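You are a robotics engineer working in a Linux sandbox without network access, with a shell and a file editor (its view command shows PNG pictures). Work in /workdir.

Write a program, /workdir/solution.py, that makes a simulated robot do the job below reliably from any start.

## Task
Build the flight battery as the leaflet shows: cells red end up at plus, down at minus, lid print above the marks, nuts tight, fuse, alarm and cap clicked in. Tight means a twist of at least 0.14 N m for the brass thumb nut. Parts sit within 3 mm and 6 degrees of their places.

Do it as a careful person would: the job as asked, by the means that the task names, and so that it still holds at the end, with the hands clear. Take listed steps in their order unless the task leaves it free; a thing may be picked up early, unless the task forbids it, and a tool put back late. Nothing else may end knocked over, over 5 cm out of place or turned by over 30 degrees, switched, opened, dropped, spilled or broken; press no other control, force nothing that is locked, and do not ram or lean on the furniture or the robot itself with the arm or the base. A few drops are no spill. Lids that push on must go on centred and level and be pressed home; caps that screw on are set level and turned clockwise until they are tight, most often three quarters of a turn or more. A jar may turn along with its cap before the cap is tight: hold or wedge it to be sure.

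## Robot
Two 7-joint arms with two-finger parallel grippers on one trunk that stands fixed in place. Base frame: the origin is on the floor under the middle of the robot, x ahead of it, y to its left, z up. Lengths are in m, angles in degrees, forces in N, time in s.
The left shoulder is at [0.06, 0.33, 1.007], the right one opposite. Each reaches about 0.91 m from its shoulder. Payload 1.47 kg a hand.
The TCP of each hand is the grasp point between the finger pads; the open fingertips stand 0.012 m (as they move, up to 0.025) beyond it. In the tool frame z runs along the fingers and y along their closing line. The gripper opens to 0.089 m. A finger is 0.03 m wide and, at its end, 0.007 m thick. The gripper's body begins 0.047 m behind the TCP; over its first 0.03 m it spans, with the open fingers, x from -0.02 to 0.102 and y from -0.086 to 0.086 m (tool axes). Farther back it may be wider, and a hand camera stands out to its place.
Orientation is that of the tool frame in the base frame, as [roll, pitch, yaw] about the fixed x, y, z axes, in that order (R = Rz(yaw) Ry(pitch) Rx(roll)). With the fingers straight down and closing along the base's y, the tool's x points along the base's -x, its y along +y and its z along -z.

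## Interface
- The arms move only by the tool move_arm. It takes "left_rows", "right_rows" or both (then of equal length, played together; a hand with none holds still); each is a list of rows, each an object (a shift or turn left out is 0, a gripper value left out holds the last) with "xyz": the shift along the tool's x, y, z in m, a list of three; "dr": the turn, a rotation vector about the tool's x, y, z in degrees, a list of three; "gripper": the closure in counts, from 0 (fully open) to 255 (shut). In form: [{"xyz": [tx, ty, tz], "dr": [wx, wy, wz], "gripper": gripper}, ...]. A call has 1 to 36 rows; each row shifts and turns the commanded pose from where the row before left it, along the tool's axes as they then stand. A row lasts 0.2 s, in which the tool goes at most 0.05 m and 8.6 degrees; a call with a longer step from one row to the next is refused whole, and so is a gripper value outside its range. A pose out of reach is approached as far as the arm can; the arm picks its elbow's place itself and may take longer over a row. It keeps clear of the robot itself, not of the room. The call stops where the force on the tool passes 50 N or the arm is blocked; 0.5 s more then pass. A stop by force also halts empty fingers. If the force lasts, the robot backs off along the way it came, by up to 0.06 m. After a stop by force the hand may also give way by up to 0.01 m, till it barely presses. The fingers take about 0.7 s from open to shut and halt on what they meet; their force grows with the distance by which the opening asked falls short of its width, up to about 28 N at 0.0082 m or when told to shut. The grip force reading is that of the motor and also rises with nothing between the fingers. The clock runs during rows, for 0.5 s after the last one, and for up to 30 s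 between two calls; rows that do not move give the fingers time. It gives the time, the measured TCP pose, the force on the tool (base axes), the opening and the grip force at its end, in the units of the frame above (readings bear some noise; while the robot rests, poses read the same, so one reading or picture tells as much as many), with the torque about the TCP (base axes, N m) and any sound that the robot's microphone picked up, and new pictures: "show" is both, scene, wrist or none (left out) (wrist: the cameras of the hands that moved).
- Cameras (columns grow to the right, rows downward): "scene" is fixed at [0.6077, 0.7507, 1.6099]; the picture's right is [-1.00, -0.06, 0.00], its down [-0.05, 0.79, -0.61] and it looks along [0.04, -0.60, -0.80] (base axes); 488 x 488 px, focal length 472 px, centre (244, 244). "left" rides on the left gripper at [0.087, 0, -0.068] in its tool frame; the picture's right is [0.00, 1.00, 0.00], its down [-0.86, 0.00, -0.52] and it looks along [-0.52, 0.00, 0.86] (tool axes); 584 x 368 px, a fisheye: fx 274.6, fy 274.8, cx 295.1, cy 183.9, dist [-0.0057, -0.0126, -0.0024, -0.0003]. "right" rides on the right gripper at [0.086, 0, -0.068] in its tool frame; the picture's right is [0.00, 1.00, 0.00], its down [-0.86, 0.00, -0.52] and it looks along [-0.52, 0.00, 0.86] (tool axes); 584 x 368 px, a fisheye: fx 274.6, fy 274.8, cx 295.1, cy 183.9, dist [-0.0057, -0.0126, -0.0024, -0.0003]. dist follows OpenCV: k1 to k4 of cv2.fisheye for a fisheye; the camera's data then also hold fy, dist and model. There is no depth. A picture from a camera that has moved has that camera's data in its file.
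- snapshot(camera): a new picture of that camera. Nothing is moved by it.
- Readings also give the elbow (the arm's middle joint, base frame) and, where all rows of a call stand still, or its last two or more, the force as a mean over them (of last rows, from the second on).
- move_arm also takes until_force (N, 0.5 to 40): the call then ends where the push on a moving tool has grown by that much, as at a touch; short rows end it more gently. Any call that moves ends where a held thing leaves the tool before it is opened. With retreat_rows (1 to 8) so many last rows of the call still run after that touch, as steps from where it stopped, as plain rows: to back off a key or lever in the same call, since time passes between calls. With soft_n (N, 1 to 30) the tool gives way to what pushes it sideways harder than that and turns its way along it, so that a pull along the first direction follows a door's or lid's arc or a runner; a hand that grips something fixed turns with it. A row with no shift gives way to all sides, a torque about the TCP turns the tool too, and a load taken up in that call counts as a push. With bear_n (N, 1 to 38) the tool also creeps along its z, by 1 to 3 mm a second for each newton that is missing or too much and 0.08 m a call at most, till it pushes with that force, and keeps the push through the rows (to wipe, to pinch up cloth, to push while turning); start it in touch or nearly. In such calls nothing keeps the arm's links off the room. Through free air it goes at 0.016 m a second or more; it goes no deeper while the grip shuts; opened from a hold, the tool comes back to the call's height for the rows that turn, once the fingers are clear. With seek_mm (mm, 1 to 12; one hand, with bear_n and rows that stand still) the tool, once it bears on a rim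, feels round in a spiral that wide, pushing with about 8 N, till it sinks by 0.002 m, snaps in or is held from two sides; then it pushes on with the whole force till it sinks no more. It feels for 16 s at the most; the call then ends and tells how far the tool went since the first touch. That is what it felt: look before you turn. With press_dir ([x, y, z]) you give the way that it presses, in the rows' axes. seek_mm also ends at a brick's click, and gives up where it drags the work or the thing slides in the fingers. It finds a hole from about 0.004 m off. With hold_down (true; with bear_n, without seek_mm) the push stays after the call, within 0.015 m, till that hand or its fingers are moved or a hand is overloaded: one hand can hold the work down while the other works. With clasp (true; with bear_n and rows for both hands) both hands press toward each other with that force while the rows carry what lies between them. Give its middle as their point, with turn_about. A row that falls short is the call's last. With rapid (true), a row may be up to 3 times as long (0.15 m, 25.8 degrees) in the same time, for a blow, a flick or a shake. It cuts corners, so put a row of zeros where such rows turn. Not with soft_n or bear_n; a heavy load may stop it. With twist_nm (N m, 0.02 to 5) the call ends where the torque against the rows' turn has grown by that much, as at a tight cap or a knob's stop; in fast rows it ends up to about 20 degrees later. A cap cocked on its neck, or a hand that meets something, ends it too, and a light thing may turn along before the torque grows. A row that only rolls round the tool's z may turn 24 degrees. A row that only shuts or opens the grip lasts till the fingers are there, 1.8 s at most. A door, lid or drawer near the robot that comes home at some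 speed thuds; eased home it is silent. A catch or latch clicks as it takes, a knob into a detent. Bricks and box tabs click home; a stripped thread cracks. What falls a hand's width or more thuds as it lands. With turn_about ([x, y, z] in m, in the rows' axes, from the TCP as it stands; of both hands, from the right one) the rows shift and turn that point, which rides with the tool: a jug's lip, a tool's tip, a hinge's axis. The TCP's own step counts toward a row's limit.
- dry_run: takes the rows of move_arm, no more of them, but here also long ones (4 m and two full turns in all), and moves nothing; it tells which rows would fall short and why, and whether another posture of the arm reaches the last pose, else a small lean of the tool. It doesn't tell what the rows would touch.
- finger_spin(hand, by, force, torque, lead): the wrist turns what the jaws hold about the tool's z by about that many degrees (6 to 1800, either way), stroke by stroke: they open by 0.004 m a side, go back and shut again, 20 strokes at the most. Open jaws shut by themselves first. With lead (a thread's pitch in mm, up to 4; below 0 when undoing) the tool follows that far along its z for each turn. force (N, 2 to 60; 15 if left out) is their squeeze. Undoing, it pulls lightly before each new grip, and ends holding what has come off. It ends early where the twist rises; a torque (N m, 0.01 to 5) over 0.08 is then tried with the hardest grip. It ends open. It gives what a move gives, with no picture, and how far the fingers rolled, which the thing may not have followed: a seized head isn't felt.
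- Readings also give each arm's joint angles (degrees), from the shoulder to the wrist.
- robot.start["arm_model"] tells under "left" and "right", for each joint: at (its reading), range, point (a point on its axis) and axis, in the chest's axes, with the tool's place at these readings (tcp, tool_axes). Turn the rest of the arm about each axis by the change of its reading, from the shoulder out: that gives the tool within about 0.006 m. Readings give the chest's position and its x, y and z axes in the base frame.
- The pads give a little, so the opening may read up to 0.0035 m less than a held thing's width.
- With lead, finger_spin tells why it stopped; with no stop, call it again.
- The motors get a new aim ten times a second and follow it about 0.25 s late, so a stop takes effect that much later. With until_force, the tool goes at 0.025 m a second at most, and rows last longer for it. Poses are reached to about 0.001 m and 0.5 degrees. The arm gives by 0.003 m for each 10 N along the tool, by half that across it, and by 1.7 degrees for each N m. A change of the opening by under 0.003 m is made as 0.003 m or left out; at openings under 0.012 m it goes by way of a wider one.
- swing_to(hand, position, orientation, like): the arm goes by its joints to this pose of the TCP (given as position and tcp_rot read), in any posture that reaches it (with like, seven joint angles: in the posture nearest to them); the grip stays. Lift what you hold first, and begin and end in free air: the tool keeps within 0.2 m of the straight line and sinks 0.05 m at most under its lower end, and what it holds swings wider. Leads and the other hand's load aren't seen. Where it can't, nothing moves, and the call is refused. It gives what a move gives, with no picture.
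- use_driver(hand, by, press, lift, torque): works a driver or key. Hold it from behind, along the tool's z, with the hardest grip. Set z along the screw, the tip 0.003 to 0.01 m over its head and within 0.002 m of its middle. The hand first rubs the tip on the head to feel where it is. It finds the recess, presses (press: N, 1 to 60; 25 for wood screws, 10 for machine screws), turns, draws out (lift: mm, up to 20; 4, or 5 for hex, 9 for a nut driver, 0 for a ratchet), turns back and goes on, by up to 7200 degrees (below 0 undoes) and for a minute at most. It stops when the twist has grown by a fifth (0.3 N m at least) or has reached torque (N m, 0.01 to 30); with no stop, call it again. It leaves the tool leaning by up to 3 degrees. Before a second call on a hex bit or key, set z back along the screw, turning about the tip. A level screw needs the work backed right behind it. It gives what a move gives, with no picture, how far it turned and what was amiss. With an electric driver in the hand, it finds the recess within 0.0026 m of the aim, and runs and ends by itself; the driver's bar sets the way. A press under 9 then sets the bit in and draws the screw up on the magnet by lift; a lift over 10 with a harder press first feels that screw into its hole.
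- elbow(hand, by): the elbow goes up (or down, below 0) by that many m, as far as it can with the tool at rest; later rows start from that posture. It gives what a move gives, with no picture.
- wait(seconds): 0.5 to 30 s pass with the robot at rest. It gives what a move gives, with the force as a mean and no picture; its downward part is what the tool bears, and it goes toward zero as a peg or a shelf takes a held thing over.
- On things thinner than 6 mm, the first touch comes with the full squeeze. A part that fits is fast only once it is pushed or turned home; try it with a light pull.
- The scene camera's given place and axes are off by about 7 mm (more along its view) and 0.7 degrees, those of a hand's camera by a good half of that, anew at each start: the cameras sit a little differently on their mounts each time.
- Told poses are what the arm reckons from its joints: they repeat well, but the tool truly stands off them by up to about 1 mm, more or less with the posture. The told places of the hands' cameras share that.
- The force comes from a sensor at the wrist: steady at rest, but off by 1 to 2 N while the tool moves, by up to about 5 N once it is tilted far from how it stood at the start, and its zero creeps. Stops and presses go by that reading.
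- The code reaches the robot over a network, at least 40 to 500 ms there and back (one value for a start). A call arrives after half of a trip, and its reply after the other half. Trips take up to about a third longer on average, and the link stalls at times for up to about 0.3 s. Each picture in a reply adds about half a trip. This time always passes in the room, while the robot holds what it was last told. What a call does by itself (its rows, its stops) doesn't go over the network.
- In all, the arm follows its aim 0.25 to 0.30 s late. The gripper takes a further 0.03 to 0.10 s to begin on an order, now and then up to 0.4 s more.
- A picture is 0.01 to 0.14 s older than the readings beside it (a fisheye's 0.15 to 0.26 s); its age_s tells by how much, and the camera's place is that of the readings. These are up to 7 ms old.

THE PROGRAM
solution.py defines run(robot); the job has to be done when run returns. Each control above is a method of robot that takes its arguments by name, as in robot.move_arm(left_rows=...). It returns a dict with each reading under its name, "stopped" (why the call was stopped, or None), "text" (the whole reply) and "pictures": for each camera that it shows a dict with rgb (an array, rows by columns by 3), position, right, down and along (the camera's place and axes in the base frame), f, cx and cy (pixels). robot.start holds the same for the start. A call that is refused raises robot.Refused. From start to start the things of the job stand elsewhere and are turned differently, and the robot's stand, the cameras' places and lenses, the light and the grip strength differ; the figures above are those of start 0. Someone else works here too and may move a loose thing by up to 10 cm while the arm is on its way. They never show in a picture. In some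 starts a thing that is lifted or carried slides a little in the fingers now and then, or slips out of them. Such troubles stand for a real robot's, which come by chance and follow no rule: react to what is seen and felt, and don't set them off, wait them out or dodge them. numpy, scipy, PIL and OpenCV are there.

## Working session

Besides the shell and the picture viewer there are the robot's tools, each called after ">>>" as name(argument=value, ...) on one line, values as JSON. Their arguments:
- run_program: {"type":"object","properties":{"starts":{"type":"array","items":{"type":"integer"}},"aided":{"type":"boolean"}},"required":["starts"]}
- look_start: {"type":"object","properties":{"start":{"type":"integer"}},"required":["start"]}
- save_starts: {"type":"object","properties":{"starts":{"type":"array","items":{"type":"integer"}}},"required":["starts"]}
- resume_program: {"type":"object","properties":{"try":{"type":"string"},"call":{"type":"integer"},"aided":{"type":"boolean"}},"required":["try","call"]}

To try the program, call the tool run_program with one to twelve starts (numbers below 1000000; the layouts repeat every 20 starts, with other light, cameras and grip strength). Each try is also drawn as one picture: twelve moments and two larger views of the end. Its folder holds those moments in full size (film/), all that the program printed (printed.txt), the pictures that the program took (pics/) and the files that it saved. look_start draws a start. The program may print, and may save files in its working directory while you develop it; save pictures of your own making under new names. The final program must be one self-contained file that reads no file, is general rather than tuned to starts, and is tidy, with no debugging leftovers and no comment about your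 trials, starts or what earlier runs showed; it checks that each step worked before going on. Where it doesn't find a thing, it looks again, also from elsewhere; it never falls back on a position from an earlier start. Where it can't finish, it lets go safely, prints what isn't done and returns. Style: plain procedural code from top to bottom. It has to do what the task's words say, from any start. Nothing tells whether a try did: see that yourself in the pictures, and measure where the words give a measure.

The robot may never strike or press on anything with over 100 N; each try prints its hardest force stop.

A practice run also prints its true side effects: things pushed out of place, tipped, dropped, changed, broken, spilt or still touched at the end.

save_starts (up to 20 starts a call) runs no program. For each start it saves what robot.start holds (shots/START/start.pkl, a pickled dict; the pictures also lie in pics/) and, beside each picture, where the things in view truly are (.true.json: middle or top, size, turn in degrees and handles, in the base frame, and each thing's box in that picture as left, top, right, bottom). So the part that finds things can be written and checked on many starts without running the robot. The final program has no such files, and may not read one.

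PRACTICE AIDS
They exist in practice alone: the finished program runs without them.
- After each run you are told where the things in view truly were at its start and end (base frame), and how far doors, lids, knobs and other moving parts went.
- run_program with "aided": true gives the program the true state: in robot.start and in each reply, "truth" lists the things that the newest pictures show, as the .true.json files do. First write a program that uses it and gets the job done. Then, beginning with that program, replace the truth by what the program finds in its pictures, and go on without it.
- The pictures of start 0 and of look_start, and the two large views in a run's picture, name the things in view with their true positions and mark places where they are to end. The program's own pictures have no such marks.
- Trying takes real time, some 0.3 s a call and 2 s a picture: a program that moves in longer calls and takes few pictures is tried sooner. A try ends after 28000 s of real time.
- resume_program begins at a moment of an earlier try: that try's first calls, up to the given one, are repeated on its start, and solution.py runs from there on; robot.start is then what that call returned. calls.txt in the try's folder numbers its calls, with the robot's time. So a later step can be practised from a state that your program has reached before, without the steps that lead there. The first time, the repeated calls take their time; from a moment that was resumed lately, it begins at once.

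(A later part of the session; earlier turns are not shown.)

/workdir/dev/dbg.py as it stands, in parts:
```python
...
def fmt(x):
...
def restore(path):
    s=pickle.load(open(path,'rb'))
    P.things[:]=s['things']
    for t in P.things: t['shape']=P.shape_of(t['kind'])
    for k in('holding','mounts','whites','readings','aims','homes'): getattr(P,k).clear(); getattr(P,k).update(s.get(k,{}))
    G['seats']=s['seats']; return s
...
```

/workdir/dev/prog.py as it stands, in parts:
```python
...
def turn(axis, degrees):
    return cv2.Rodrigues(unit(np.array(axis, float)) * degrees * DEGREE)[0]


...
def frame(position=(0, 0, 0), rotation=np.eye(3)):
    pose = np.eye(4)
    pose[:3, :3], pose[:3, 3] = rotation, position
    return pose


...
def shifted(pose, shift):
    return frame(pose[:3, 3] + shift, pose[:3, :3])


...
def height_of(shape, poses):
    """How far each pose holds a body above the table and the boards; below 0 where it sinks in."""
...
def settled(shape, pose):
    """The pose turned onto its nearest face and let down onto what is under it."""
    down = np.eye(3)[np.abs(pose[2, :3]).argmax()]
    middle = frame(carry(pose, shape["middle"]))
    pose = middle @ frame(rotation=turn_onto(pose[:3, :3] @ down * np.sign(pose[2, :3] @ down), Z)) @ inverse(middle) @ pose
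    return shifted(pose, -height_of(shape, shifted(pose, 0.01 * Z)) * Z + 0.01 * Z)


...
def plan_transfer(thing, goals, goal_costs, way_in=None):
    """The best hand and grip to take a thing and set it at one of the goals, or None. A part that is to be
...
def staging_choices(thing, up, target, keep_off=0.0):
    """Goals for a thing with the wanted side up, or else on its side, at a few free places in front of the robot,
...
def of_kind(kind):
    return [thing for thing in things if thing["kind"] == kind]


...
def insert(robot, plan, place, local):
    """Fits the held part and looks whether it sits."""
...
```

```bash
cd /workdir/dev; cat > k.sh <<'EOF'
#!/bin/bash
# k.sh RUN_START from to [width]: key events only
f=$(ls -d ../runs/${1/_/*start})/log.txt
awk -v a=$2 -v b=$3 '$1+0>=a && $1+0<=b' $f | grep "SETBACK\|DROP\|> pick\|> drag\|> hand_over\|> set_down\|< plan_hand\|< plan_stag\|< search\|travel FAILED\|heard\|> put_away\|> slide_rack\|Error" | sed -E 's/^ *([0-9]+) +[0-9]+ +/\1 /; s/ m[-0-9.]+ f[0-9.]+//g; s/(-?[0-9]+)\.[0-9]([] ])/\1\2/g; s/ +/ /g; s/plan_staging\(.*\) =/stage =/; s/plan_handover\(.*\) = \[?(None|plan).*/handover \1/; s/search\([a-z]+ \[[^=]*=/search/; s/ open [0-9/]+//; s/ F \[.*heard/ heard/' | cut -c1-${4:-130}
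EOF
chmod +x k.sh; ./k.sh 031_304 600 1090; echo; ./k.sh 031_311 470 560; echo; ./k.sh 031_300 645 842 | head -20; echo; ./k.sh 031_309 700 870
```

```text
625 > pick(link[ 738 -429 748] up[-0. -0.02 1. ] yaw160 plan(right c1 Y place lean 0))
636 SETBACK pick the link slipped out of the fingers
666 < search link[ 747 -402 744] up[-0. 0.92 -0.38] yaw158 
681 > pick(link[843 97 749] up[0. 0. 1.] yaw168 plan(left c4 Y place lean 36))
749 < stage = plan(right c16 X place lean 18) 3s
749 > pick(link[ 746 -403 744] up[ 0. -0.96 -0.28] yaw-21 plan(right c16 X place lean 18))
760 > set_down(right P[ 586 -424. 747. ] z[-0.87 0 0. ] x[-0 -0.87 0. ] 0.0580)
781 < stage = plan(right c15 X place lean 18) 11s
781 > pick(link[ 581 -420 744] up[-0. 0.96 -0.29] yaw-120 plan(right c15 X place lean 18))
793 > set_down(right P[ 557 -451 747. ] z[-0.98 0.17 0. ] x[0.17 0.98 0. ] 0.0340)
812 < stage = plan(right c15 X place lean 6) 9s
812 > pick(link[ 551 -450 744] up[ 0. 0.96 -0.29] yaw-100 plan(right c15 X place lean 6))
823 > set_down(right P[677 1 747. ] z[-0.98 -0.17 0. ] x[-0.17 0.98 0. ] 0.0580)
845 < stage = plan(right c15 X place lean 12) 11s
845 > pick(link[669 -0 746. ] up[-0.02 -0.97 -0.26] yaw100 plan(right c15 X place lean 12))
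858 > set_down(right P[ 587 -421 747. ] z[-0.98 0.17 0. ] x[-0.17 -0.98 0. ] 0.0340)
877 < stage = plan(right c15 X place lean 6) 8s
877 > pick(link[ 580 -419 744] up[-0. 0.96 -0.29] yaw-100 plan(right c15 X place lean 6))
889 > set_down(right P[677 1 747. ] z[-0.98 -0.17 0. ] x[-0.17 0.98 0. ] 0.0580)
912 < stage = plan(right c15 X place lean 12) 9s
912 > pick(link[669 -0. 744] up[-0. -0.96 -0.29] yaw100 plan(right c15 X place lean 12))
923 > set_down(right P[ 587 -421 750. ] z[-0.98 0.17 0. ] x[-0.17 -0.98 0. ] 0.0580)
928 SETBACK set_down the link slipped out of the fingers
958 < search link[ 570 -402 748] up[-0.22 0.96 -0.15] yaw-86 
958 < search nut[ 550 -306 754] up[ 0.03 -0.05 1. ] yaw96 
970 < stage = plan(right c15 X place lean 18) 4s
970 > pick(link[ 568 -404 744] up[ 0.01 -0.96 -0.28] yaw96 plan(right c15 X place lean 18))
982 > set_down(right P[ 587 -451 747. ] z[-0.98 0.17 0. ] x[0.17 0.98 0. ] 0.0340)
1001 < stage = plan(right c15 X place lean 6) 6s
1001 > pick(link[ 582 -449 744] up[ 0.01 0.96 -0.28] yaw-100 plan(right c15 X place lean 6))
1013 > set_down(right P[677 1 747. ] z[-0.98 -0.17 0. ] x[-0.17 0.98 0. ] 0.0580)
1035 < stage = plan(right c15 X place lean 6) 11s
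1035 > pick(link[669 0 745] up[-0.02 -0.96 -0.28] yaw99 plan(right c15 X place lean 6))
1047 > set_down(right P[ 587 -421 747. ] z[-0.98 0.17 0. ] x[0.17 0.98 0. ] 0.0580)
1067 < stage = plan(right c15 X place lean 6) 5s
1067 > pick(link[ 580. -420 744] up[-0. 0.95 -0 ] yaw-99 plan(right c15 X place lean 6))
1079 > set_down(right P[677 1 747. ] z[-0.98 -0.17 0. ] x[-0.17 0.98 0. ] 0.0580)

474 DROP grid[635 -43 878. ] up[ 0. -0. 1.] yaw89.6
476 SETBACK lower_in the grid slipped out of the fingers
510 < search grid[627 -47 825] up[0.13 0.81 0.57] yaw-92 3s
522 < search grid[634 -34 805] up[-0. -0.01 -1. ] yaw-90 3s
522 < handover plan
522 > hand_over(grid[634 -34 805] up[-0. -0.01 -1. ] yaw-90 plan(left c0 Y place lean 0) plan(right c0 Y place lean 5 open 44/44) 
522 > pick(grid[634 -34 805] up[-0. -0.01 -1. ] yaw-90 plan(left c0 Y place lean 0))
547 SETBACK grasp the grid is not where it was
547 > put_away(left)
553 SETBACK put_away the grid cannot be set down
553 > put_away(left)
556 SETBACK put_away the grid cannot be set down
556 > put_away(left)
559 SETBACK put_away the grid cannot be set down
559 > put_away(left)

645 DROP panel[573 0 844] up[-0.01 -0. 1. ] yaw-90.3
647 SETBACK align the panel slipped out of the fingers
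684 < search panel[578 -2 784] up[-0. 0.26 0.97] yaw89 
693 < stage = None 5s
693 > drag(panel[578 -3 782] up[-0.01 0.26 0.97] yaw89.4)
716 < handover None
716 > drag(panel[534 -4 741] up[ 0. -1. 0.] yaw-89.6)
732 < handover None
732 > drag(panel[513 11 741] up[-0. -1. 0.] yaw-89.2)
746 < handover None
746 > drag(panel[513 43. 741] up[ 0. -1. -0.] yaw-88.9)
764 < handover None
764 > drag(panel[515 11. 741] up[ 0. -1. -0.] yaw-89.0)
781 < handover None
781 > drag(panel[516 40 741] up[ 0. -1. -0.] yaw-88.9)
798 < handover None
798 > drag(panel[509 10 741] up[ 0. -1. -0.] yaw-88.9)
815 < handover None
815 > drag(panel[510 40. 741] up[ 0. -1. -0.] yaw-88.9)
832 < handover None

701 SETBACK watch the panel slipped out of the fingers
734 < search panel[544 -0. 749] up[-0.13 0.99 -0.01] yaw97 
734 < search nut[ 617 -224 747] up[-0.06 -0.01 1. ] yaw25 
744 > pick(panel[665 313 791] up[-0. 0.03 -1. ] yaw100 plan(left c0 Y place lean 0))
792 < handover None
792 > drag(panel[545 -0 750] up[0.12 0.99 0.01] yaw-82.9)
810 < handover None
810 > drag(panel[526 12 749] up[0.11 0.99 0.01] yaw-71.6)
824 < handover plan
824 > hand_over(panel[508 25 749. ] up[0 0.99 0.01] yaw-69 plan(left c0 Z place lean 5) plan(right c3 Y place lean 0 open 8/8) P[5
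824 > pick(panel[508 25 749. ] up[0 0.99 0.01] yaw-69 plan(left c0 Z place lean 5))
837 . move_arm left [499 23. 757] heard: thud
838 . move_arm left [499 22 757] heard: thud
839 SETBACK grasp the fingers did not close on the panel
870 < search None 2s
870 < search nut[520 -51 747] up[ 0.15 -0.07 -0.99] yaw1 
870 SETBACK advance no loose panel is to be seen
```

```bash
cd /workdir/dev; ./k.sh 031_309 380 700 | grep link; ./k.sh 031_307 560 900 | grep "link\|set_down"; ls ../runs/031_start304/state0[789]*; awk '$1>=510 && $1<=548' ../runs/031_start311/log.txt | grep "views\|measure" | cut -c1-150 | tail -9
```

```text
466 > pick(link[526 74 747] up[-0. 0.01 1. ] yaw-36 plan(left c0 Y place lean 0))
518 > pick(link[766 -72 747] up[-0. -0. 1.] yaw171 plan(right c2 Y place lean 17))
545 DROP link[620 -3 833] up[ 0. -0. 1.] yaw90.3
577 > pick(link[ 621 -435 743] up[ 0.01 0.97 -0.25] yaw2 plan(right c10 X place lean 19))
618 > pick(link[547 4 748] up[ 0. -0.01 1. ] yaw39 plan(left c0 Y place lean 0))
629 > pick(link[596. -31 747. ] up[0. 0.01 1. ] yaw176 plan(right c1 Y place lean 6))
677 > pick(link[ 573 -366 751] up[-0.17 0.21 0.96] yaw-118 plan(right c1 Y place lean 0))
723 > pick(link[547. -97 743] up[ 0. -0.97 -0.26] yaw32 plan(right c10 X place lean 19))
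736 > set_down(right P[551 -32 742] z[-0.24 0.29 0.93] x[ 0.77 0.64 -0. ] 0.0340)
763 > pick(link[552 -33 746] up[-0. 0.01 1. ] yaw-139 plan(left c1 Y place lean 0))
../runs/031_start304/state0735.pkl
../runs/031_start304/state0769.pkl
../runs/031_start304/state0801.pkl
../runs/031_start304/state0832.pkl
../runs/031_start304/state0866.pkl
../runs/031_start304/state0898.pkl
../runs/031_start304/state0928.pkl
../runs/031_start304/state0958.pkl
../runs/031_start304/state0990.pkl
 522  954   views [(114, 'r')]
 528  975     views [(115, 'l')]
 528  975     measure#77 grasp grid 268/425 d[ 1.05 -0.66  0.63] r[0.4 0.1 0.4]
 528  975     measure#78 grasp grid 1113/1824 d[ 1.03 -0.72  0.42] r[-0.1  0.1  0.2]
 541  998   views [(116, 'l')]
 541  998   measure#79 measure_held grid 103/270 d[ 0.64  0.17 -0.23] r[-0.2 -0.1 -0.8]
 541  998   measure#80 measure_held grid 75/83 d[ 0.14 -0.94 -0.  ] r[-0.   0.2  0.5]
 547 1009    views [(117, 'r')]
 547 1009    measure#81 grasp grid 175/535 d[-0.08  0.16  0.2 ] r[ 0.3 -0.5 -0.2]
```

```bash
cd /workdir/dev; python show.py 031_311 1.4 160 v113:grid v114:grid m81; cat > /tmp/t.py <<'EOF'
import sys; sys.path.insert(0,'/workdir/dev')
from t9 import *
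import dbg
s=dbg.restore('../runs/031_start304/state0866.pkl'); t=[t for t in of_kind('link') if 'fitted' not in t][0]
t['pose']=settled(t['shape'],t['pose']); print(dbg.fmt(t))
for yaw in range(0,360,30):
    R=turn(Z,yaw)@turn(X,106); pose=frame((0.58,-0.42,0.76),R)@frame(-t['shape']['middle']); t['pose']=shifted(pose,-height_of(t['shape'],pose)*Z)
    g,c=staging_choices(t,Z,np.array([0.56,0.03,0.8])); up=g[:,2,2]>0.9
    p=plan_transfer(t,g[up],c[up]); print(yaw,t['pose'][:3,2].round(2),up.sum(),p and (dbg.fmt(p),p['goal'][:3,3].round(2), (t['pose']@p['pick'])[:3,2].round(2)))
print(np.unique((g[up][:,:2,3]/0.03).round()*0.03,axis=0))
EOF
python /tmp/t.py
```

```text
link[ 580.2 -419.8  747. ] up[0. 1. 0.] yaw-100.1 m0.73 f0.81
0 [ 0.   -0.96 -0.28] 2430 ('plan(right c11.4 X place lean 19 open 34/34)', array([ 0.67, -0.  ,  0.74]), array([-0.  ,  0.9 , -0.44]))
30 [ 0.48 -0.83 -0.28] 2430 None
60 [ 0.83 -0.48 -0.28] 2430 None
90 [ 0.96 -0.   -0.28] 2430 None
120 [ 0.83  0.48 -0.28] 2430 None
150 [ 0.48  0.83 -0.28] 2430 None
180 [ 0.    0.96 -0.28] 2430 None
210 [-0.48  0.83 -0.28] 2430 None
240 [-0.83  0.48 -0.28] 2430 None
270 [-0.96  0.   -0.28] 2430 None
300 [-0.83 -0.48 -0.28] 2430 ('plan(right c13.9 X place lean 20 open 34/34)', array([ 0.67, -0.  ,  0.74]), array([ 0.78,  0.45, -0.44]))
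330 [-0.48 -0.83 -0.28] 2430 ('plan(right c12.0 X place lean 20 open 34/34)', array([ 0.67, -0.  ,  0.74]), array([ 0.45,  0.78, -0.44]))
[[ 0.54 -0.45]
 [ 0.57  0.45]
 [ 0.66 -0.  ]
 [ 0.72 -0.15]
 [ 0.72  0.12]]
```

View /workdir/dev/a.png

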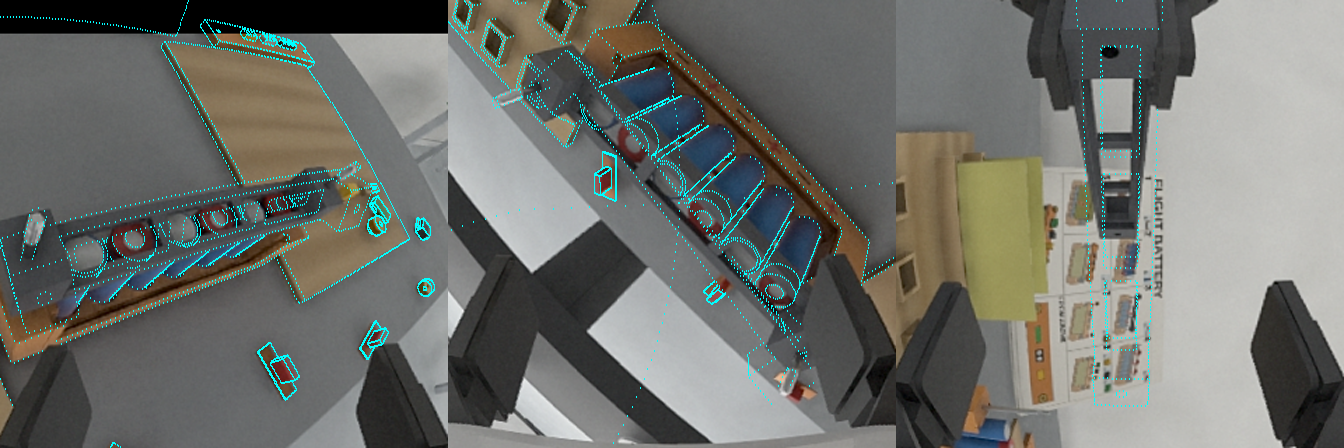

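```bash
cd /workdir; ls dev dev/src; wc -l dev/src/*
```

```text
dev:
__pycache__
a.png
att.py
b.png
b.sh
brief.sh
build.sh
c.png
c.sh
cache
cal6.pkl
colours.pkl
d.png
d1.py
d2.py
d3.py
d4.py
dbg.py
dims.py
drop.sh
drops.py
e1.py
ed.py
fcal.pkl
finger.py
fitdims.py
full.sh
k.sh
kin.py
lib.py
off.py
prog.py
res.sh
res2.sh
sb.sh
sheet.py
sheet0.png
sheet1.png
sheet2.png
sheet3.png
sheet4.png
show.py
src
src_020
src_021
src_025
src_028
sw.py
t1.py
t10.py
t11.py
t12.py
t13.py
t14.py
t15.py
t16.py
t17.py
t18.py
t19.py
t2.py
t20.py
t21.py
t22.py
t23.py
t24.py
t25.py
t26.py
t27.py
t28.py
t29.py
t3.py
t30.py
t31.py
t32.py
t4.py
t5.py
t6.py
t7.py
t8.py
t9.py
trace.txt
x1.py
x2.py
x3.py
x4.py
zb.py

dev/src:
a_geometry.py
b_shapes.py
c_vision.py
d_motion.py
e_grasps.py
f_handling.py
g_task.py
   248 dev/src/a_geometry.py
   144 dev/src/b_shapes.py
   508 dev/src/c_vision.py
   328 dev/src/d_motion.py
   296 dev/src/e_grasps.py
   385 dev/src/f_handling.py
   476 dev/src/g_task.py
  2385 total
```

```bash
cd /workdir/dev; cat src/a_geometry.py src/b_shapes.py
```

```text
"""Builds the flight battery: finds each part with the hand cameras, then fits it."""
from functools import lru_cache, partial
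from itertools import product

import cv2
import numpy as np
from scipy import ndimage
from scipy.spatial.transform import Rotation

MM = 0.001
DEGREE = np.pi / 180
TABLE = 0.740
X, Y, Z = np.eye(3)
HANDS = ("left", "right")
OTHER = {"left": "right", "right": "left"}

readings = {}  # the robot's latest readings
aims = {}      # each hand's commanded pose, where it is known better than from the readings
holding = {}   # for a hand that holds something: the thing, its pose in the tool frame and the grip
mounts = {}    # each camera's offset from its told place
whites = {}    # how each camera sees the table's grey
things = []    # all that has been found; a part of the pack has its seat under "fitted"
homes = {}     # where a board lay before it was slid
sounds = []    # what has been heard since a part was last taken
shunned = []   # the plans that have been tried in vain on the present part


class Setback(Exception):
    """A step that has not worked."""


def require(outcome, trouble):
    if not outcome:
        raise Setback(trouble)
    return outcome


# ---------------------------------------------------------------- poses

def unit(v):
    return v / (np.linalg.norm(v, axis=-1, keepdims=True) + 1e-12)


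def turn(axis, degrees):
    return cv2.Rodrigues(unit(np.array(axis, float)) * degrees * DEGREE)[0]


def turn_vector(rotation):
    return Rotation.from_matrix(rotation).as_rotvec()


def angle_between(a, b):
    return np.degrees(np.arccos(np.clip(np.dot(unit(a), unit(b)), -1, 1)))


def turn_onto(a, b):
    """The shortest turn that takes direction a onto direction b."""
    axis = np.cross(a, b)
    return turn(axis if np.linalg.norm(axis) > 1e-9 else np.cross(a, X + 0.01 * Y), angle_between(a, b))


def frame(position=(0, 0, 0), rotation=np.eye(3)):
    pose = np.eye(4)
    pose[:3, :3], pose[:3, 3] = rotation, position
    return pose


def inverse(pose):
    return frame(-pose[:3, :3].T @ pose[:3, 3], pose[:3, :3].T)


def carry(pose, points):
    return points @ pose[:3, :3].T + pose[:3, 3]


def shifted(pose, shift):
    return frame(pose[:3, 3] + shift, pose[:3, :3])


def twisted(twists):
    """Poses from twists: a shift and a rotation vector each."""
    flat = np.reshape(twists, (-1, 6))
    poses = np.tile(np.eye(4), (len(flat), 1, 1))
    poses[:, :3, :3], poses[:, :3, 3] = Rotation.from_rotvec(flat[:, 3:]).as_matrix(), flat[:, :3]
    return poses.reshape(np.shape(twists)[:-1] + (4, 4))


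def twist_between(start, end):
    """The twist, in the start's own axes, that leads to the end."""
    step = inverse(start) @ end
    return np.r_[step[:3, 3], turn_vector(step[:3, :3])]


def spread(mm, degrees):
    return np.r_[np.broadcast_to(mm, 3) * MM, np.broadcast_to(degrees, 3) * DEGREE]


# ---------------------------------------------------------------- bodies made of blocks

def box(colour, x, y, z):
    """A block given by its ranges in mm; one number stands for a range about zero."""
    spans = np.array([(-s, s) if np.isscalar(s) else sorted(s) for s in (x, y, z)], float) * MM
    return {"colour": colour, "round": False, "mid": spans.mean(1), "half": np.ptp(spans, axis=1) / 2}


def slab(colour, middle, half, z):
    """A block given by its middle and half sizes in plan."""
    return box(colour, *[(m - h, m + h) for m, h in zip(middle, half)], z)


def rod(colour, x, radius, z):
    """An upright cylinder on the x axis."""
    return {**slab(colour, (x, 0), (radius, radius), z), "round": True}


def mirrored(axis, *blocks):
    return [{**block, "mid": block["mid"] * flip} for block in blocks for flip in (1, 1 - 2 * axis)]


def distance_to(block, points):
    """Signed distance from points to a block's surface."""
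    a, b, c = (np.abs(points[..., k] - block["mid"][k]) - block["half"][k] for k in range(3))
    if block["round"]:
        a = np.hypot(a + block["half"][0], b + block["half"][1]) - block["half"][0]
        b = np.minimum(a, 0)
    outside = np.sqrt(np.maximum(a, 0) ** 2 + np.maximum(b, 0) ** 2 + np.maximum(c, 0) ** 2)
    return outside + np.minimum(np.maximum(np.maximum(a, b), c), 0)


def block_at(blocks, points):
    """Index of the block that fills each point, or -1; a hole cuts the blocks before it."""
    found = np.full(points.shape[:-1], -1)
    for index, block in enumerate(blocks):
        found[distance_to(block, points) < 0] = -1 if block["colour"] == "hole" else index
    return found


def passage(block, eye, rays):
    """How far along the rays a block begins and ends."""
    start, half = (eye - block["mid"]).astype(np.float32), block["half"].astype(np.float32)
    middle, reach = -start[:, None] / rays, half[:, None] / np.abs(rays)
    if not block["round"]:
        return (middle - reach).max(0), (middle + reach).min(0)
    flat = rays[0] ** 2 + rays[1] ** 2
    nearest = -(start[0] * rays[0] + start[1] * rays[1]) / flat
    miss = (start[0] * rays[1] - start[1] * rays[0]) ** 2 / flat
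    chord = np.sqrt(np.maximum(half[0] ** 2 - miss, 0) / flat)
    return np.maximum(middle[2] - reach[2], nearest - chord), np.minimum(middle[2] + reach[2], nearest + chord)


def cast(blocks, eye, rays):
    """The distance to the first surface that each unit ray meets, and that block's index or -1."""
    rays = np.ascontiguousarray(np.where(np.abs(rays) < 1e-7, 1e-7, rays).T, np.float32)
    passages = [passage(block, eye, rays) for block in blocks]
    holes = [(k, *passages[k]) for k, block in enumerate(blocks) if block["colour"] == "hole"]
    depth, found = np.full(rays.shape[1], np.inf, np.float32), np.full(rays.shape[1], -1)
    for index, (block, (enter, leave)) in enumerate(zip(blocks, passages)):
        if block["colour"] != "hole":
            for _, begin, end in 2 * [hole for hole in holes if hole[0] > index]:
                enter = np.where((begin - 0.01 * MM < enter) & (enter < end), end, enter)
            hit = (enter > 0) & (enter < leave - 0.01 * MM) & (enter < depth + 0.01 * MM)
            depth[hit], found[hit] = enter[hit], index
    return depth, found


def steps_across(half, spacing):
    count = max(1, round(2 * half / spacing))
    return (np.arange(count) + 0.5) / count * 2 - 1


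def outwards(radius, spacing):
    angles = np.pi * steps_across(max(np.pi * radius, 4 * spacing), spacing)
    return np.c_[np.cos(angles), np.sin(angles), 0 * angles]


def rim_samples(block, spacing):
    """Rows of (place in block units, normal of one face, normal of the other) along a block's edges."""
    if block["round"]:
        return [(out + end, out, end) for out in outwards(block["half"][0], spacing) for end in (Z, -Z)]
    return [(t * along + a + b, a, b)
            for k, (along, one, other) in enumerate(((X, Y, Z), (Y, Z, X), (Z, X, Y)))
            for t in steps_across(block["half"][k], spacing) for a in (one, -one) for b in (other, -other)]


def edge_samples(blocks, spacing):
    """Points and tangents of the outer edges and colour borders of a body."""
    colours = np.array([block["colour"] for block in blocks] + ["hole"])
    points, tangents = [], []
    for index, block in enumerate(blocks):
        place, one, other = np.array(rim_samples(block, spacing)).transpose(1, 0, 2)
        at = block["mid"] + place * block["half"]
        around = np.array([block_at(blocks, at + 0.2 * MM * (a * one + b * other))
                           for a in (-1, 1) for b in (-1, 1)])
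        filled = (around >= 0).sum(0)
        mixed = ((around >= 0) & (colours[around] != block["colour"])).any(0)
        if block["colour"] == "hole":
            keep = filled == 1
        else:
            keep = (around[0] == index) & ((filled == 1) | (mixed & (filled < 4)))
        points.append(at[keep])
        tangents.append(np.cross(one, other)[keep])
    return np.concatenate(points), np.concatenate(tangents)


def outline_samples(shape, eye):
    """The edge samples of a body, with the flanks of its cylinders as the eye sees them."""
    points, tangents = ([part] for part in shape["edges"])
    for block in shape["blocks"]:
        towards = (eye - block["mid"]) * [1, 1, 0]
        cosine = block["half"][0] / (np.linalg.norm(towards) + 1e-9)
        if block["round"] and block["colour"] != "hole" and cosine < 1 and block["half"][2] > MM:
            heights = steps_across(block["half"][2], shape["spacing"])[:, None] * block["half"][2] * Z
            for side in (-1, 1):
                out = cosine * unit(towards) + side * np.sqrt(1 - cosine ** 2) * np.cross(Z, unit(towards))
                points.append(block["mid"] + out * block["half"][0] + heights)
                tangents.append(np.tile(Z, (len(heights), 1)))
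    return np.concatenate(points), np.concatenate(tangents)


def face_samples(block, spacing):
    """Rows of (place in block units, normal scaled by the area it stands for) on a block's faces."""
    half, rows = block["half"], []
    if block["round"]:
        around, heights = outwards(half[0], spacing), steps_across(half[2], spacing)
        area = 4 * np.pi * half[0] * half[2] / len(around) / len(heights)
        rows += [(out + t * Z, out * area) for out in around for t in heights]
    for i, j, k in [(0, 1, 2)] if block["round"] else [(0, 1, 2), (1, 2, 0), (2, 0, 1)]:
        cells = list(product(steps_across(half[i], spacing), steps_across(half[j], spacing)))
        area, axes = 4 * half[i] * half[j] / len(cells), np.eye(3)
        rows += [(a * axes[i] + b * axes[j] + side * axes[k], side * axes[k] * area)
                 for a, b in cells for side in (-1, 1) if not block["round"] or np.hypot(a, b) < 1]
    return rows


def surface_samples(blocks, spacing):
    """Points, area-scaled normals and colours of a body's outer faces, sorted by colour."""
    points, normals, colours = [], [], []
    for index, block in sorted(enumerate(blocks), key=lambda item: item[1]["colour"]):
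        place, normal = np.array(face_samples(block, spacing)).transpose(1, 0, 2)
        at = block["mid"] + place * block["half"]
        under, over = (block_at(blocks, at + side * 0.1 * MM * unit(normal)) for side in (-1, 1))
        keep = (over < 0) & (under == index)
        points += list(at[keep])
        normals += list(normal[keep])
        colours += [block["colour"]] * keep.sum()
    return np.array(points), np.array(normals), np.array(colours)


# ---------------------------------------------------------------- the parts
# Sizes are in mm. Each part's x runs along the pack, y across it and z up, as it is fitted.
# The base's marks face -y and begin with plus at -x.

WELLS = [-62.5 + 25 * k for k in range(6)]
WINDOWS = (-50, 0, 50)
STUD = 89
SOCKETS = {"fuse": -41.1, "alarm": 0, "cap": 39}
BLOCKS = {
    "base": [box("orange", 99, 21, (0, 18)), *mirrored(X, box("orange", (75, 99), 21, (18, 55))),
             *[rod("hole", x, 10.9, (6, 18)) for x in WELLS], *mirrored(Y, box("hole", 80, (14.4, 18), (7, 55))),
             *mirrored(X, rod("steel", STUD, 2, (55, 106)), rod("steel", STUD, 2.4, (106, 119.5)))],
    "studs": mirrored(X, rod("steel", STUD, 2.4, (106, 119.5))),
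    "cell": [rod("blue", 0, 10.5, (0, 61)), rod("red", 0, 10.5, (61, 69.5)),
             rod("steel", 0, 4.5, (69, 70)), rod("steel", 0, 9, (0, 0.5))],
    "grid": [box("slate", 77, 14, (0, 10)), *mirrored(X, box("slate", (77, 99), 14, (0, 25))),
             *[slab("hole", (x, 0), (21.5, 7.5), (0, 10)) for x in WINDOWS],
             *mirrored(X, rod("hole", STUD, 2.7, (0, 25)))],
    "link": [box("orange", 21, 7, (0, 1.2)), box("red", 9, 2.8, (1.2, 16))],
    "panel": [box("lime", 79, 1.5, (0, 89))],
    "lid": [box("orange", 99, 21, (0, 12)), *mirrored(X, rod("hole", STUD, 2.7, (0, 12))),
            *[slab(colour, (SOCKETS[plug], 0), half, (12, 20)) for plug, outer, rim, slot in
              (("fuse", "black", (15.7, 4), (13, 1)), ("alarm", "white", (12, 5.9), (8.8, 2.4)),
               ("cap", "yellow", (10, 6), (7.3, 3))) for colour, half in ((outer, rim), ("hole", slot))]],
    "nut": [rod("brass", 0, 10, (4.5, 15)), rod("brass", 0, 6.3, (0, 4.5)), rod("hole", 0, 2.6, (0, 15))],
    "fuse": [box("green", 14.5, 4, (0, 20)), *mirrored(X, box("steel", (4.4, 12.5), 0.5, (-7.2, 0)))],
    "alarm": [box("black", 11.8, 6.8, (0, 19.6)), box("white", 8.6, 2, (-6.2, 0)),
              *mirrored(X, rod("white", 5.8, 4.3, (19.6, 21.4)))],
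    "cap": [box("yellow", 9.3, 5, (0, 16)), box("yellow", 6.8, 2.4, (-7, 0))],
    "tray": [box("wood", 125, 145, (0, 8)),
             *[slab(colour, (x, -68), (a - wall, b - wall), (8, 16))
               for x, a, b in ((75, 17.6, 5.4), (0, 11.6, 7.6), (-75, 13.3, 7))
               for colour, wall in (("wood", 0), ("hole", 4.1))]],
    "rack": [box("wood", 110, 145, (0, 8)),
             *[slab(colour, middle, (half, half), (8, 18)) for middle in product((-60, 0, 60), (-110, -45))
               for colour, half in (("wood", 15.6), ("hole", 11.9))],
             *[slab(colour, (0, y), half, (8, 20)) for y in (46.5, 118)
               for colour, half in (("wood", (86, 7.4)), ("hole", (80.5, 2.2)))]],
    "leaflet": [box("white", 8, 222, (0, 310))],  # with a margin all round
}
BOARDS = ("tray", "rack")
KEY_COLOURS = {"link": "red"}  # what shows a part from afar, where that isn't its first block


def tip_at(width):
    """How far the fingertips stand beyond the TCP at an opening."""
    return np.sqrt(0.055 ** 2 - (width / 2 - 0.0089) ** 2) - 0.031


def finger_blocks(width):
    pad, tip = width / 2 / MM + 0.15, tip_at(width) / MM
    return mirrored(Y, box("black", (-15.5, 12.2), (pad, pad + 1.6), (tip - 38, tip)),
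                    box("black", 15, (pad + 1.6, pad + 6.9), (tip - 39, tip - 1.2)),
                    box("black", 7, (pad + 6.9, pad + 13.8), (tip - 39, tip - 10.3)))


def hand_blocks(width):
    """The gripper with its linkage and camera, in the tool frame."""
    pad, tip = width / 2 / MM, tip_at(width) / MM
    linkage = mirrored(Y, box("black", 17, (pad + 1, pad + 19), (tip - 50, tip - 33)),
                       box("black", 17, (pad / 2, pad + 34), (tip - 62, tip - 44)),
                       box("black", 17, (pad / 4, min(pad + 50, 87)), (-85, tip - 54)))
    return finger_blocks(width) + linkage + [
        box("black", (-24, 30), 54, (-100, -47)), box("black", 40, 54, (-165, -100)),
        box("black", (-63, -30), 30, (-122, -78)), box("black", (30, 90), 18, (-130, -90)),
        box("black", (70, 118), 24, (-102, -56))]


def body_of(blocks, spacing):
    edges = edge_samples(blocks, spacing)
    middle = (edges[0].min(0) + edges[0].max(0)) / 2
    corners = [block["mid"] + block["half"] * np.array(place) for block in blocks if block["colour"] != "hole"
               for place in ([out + end for out in outwards(1, 0.4) for end in (Z, -Z)] if block["round"]
                             else product((-1, 1), repeat=3))]
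    return {"blocks": blocks, "spacing": spacing, "edges": edges, "middle": middle,
            "corners": np.r_[corners, edges[0][::7]],
            "half": np.ptp(edges[0], axis=0) / 2, "radius": np.linalg.norm(edges[0] - middle, axis=1).max()}


@lru_cache(maxsize=None)
def hand_shape(width_mm):
    shape = body_of(hand_blocks(width_mm * MM), 12 * MM)
    return {**shape, "skin": np.r_[shape["corners"], shape["edges"][0]]}


def sphere_directions(count):
    heights = steps_across(1, 2 / count)
    angles, radii = np.arange(count) * np.pi * (3 - np.sqrt(5)), np.sqrt(1 - heights ** 2)
    return np.c_[radii * np.cos(angles), radii * np.sin(angles), heights]


SIGHTS = sphere_directions(120)


@lru_cache(maxsize=None)
def shape_of(kind):
    """A part's blocks and samples, with the area that each sample shows toward each line of sight."""
    blocks = BLOCKS[kind]
    size = np.sqrt(np.prod(np.sort(2 * blocks[0]["half"])[1:]))
    shape = body_of(blocks, np.clip(size / 30, 1 * MM, 3 * MM))
    points, normals, colours = surface_samples(blocks, min(size / 11, 12 * MM))
    areas = []
    for sight in SIGHTS:
        rays = points - shape["middle"] - sight
        free = cast(blocks, shape["middle"] + sight, unit(rays))[0] > np.linalg.norm(rays, axis=1) - MM
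        areas.append(np.maximum(normals @ sight, 0) * free)
    skin = np.r_[surface_samples(blocks, min(size / 8, 8 * MM))[0], edge_samples(blocks, 3 * MM)[0]]
    return {**shape, "points": points.astype(np.float32), "colours": colours, "skin": skin,
            "areas": np.array(areas, np.float32) / np.sum(areas, axis=1).mean()}


def new_thing(kind, pose):
    return {"kind": kind, "shape": shape_of(kind), "pose": pose}


def middle_of(thing):
    return carry(thing["pose"], thing["shape"]["middle"])


def is_small(thing):
    return thing["shape"]["radius"] < 0.06


def all_but(*left_out):
    return [thing for thing in things if not any(thing is other for other in left_out)]


def pack_parts():
    return [thing for thing in things if "fitted" in thing]


def stands_level(kind):
    return kind in (*BOARDS, "base") or kind.startswith("pack")


def over_pack(points):
    """Which points lie over the pack's outline, once it has been begun."""
    found = np.zeros(points.shape[:-1], bool)
    for base in pack_parts():
        if base["kind"] == "base":
            found |= (np.abs(carry(inverse(base["pose"]), points)[..., :2]) < (0.105, 0.028)).all(-1)
    return found
```

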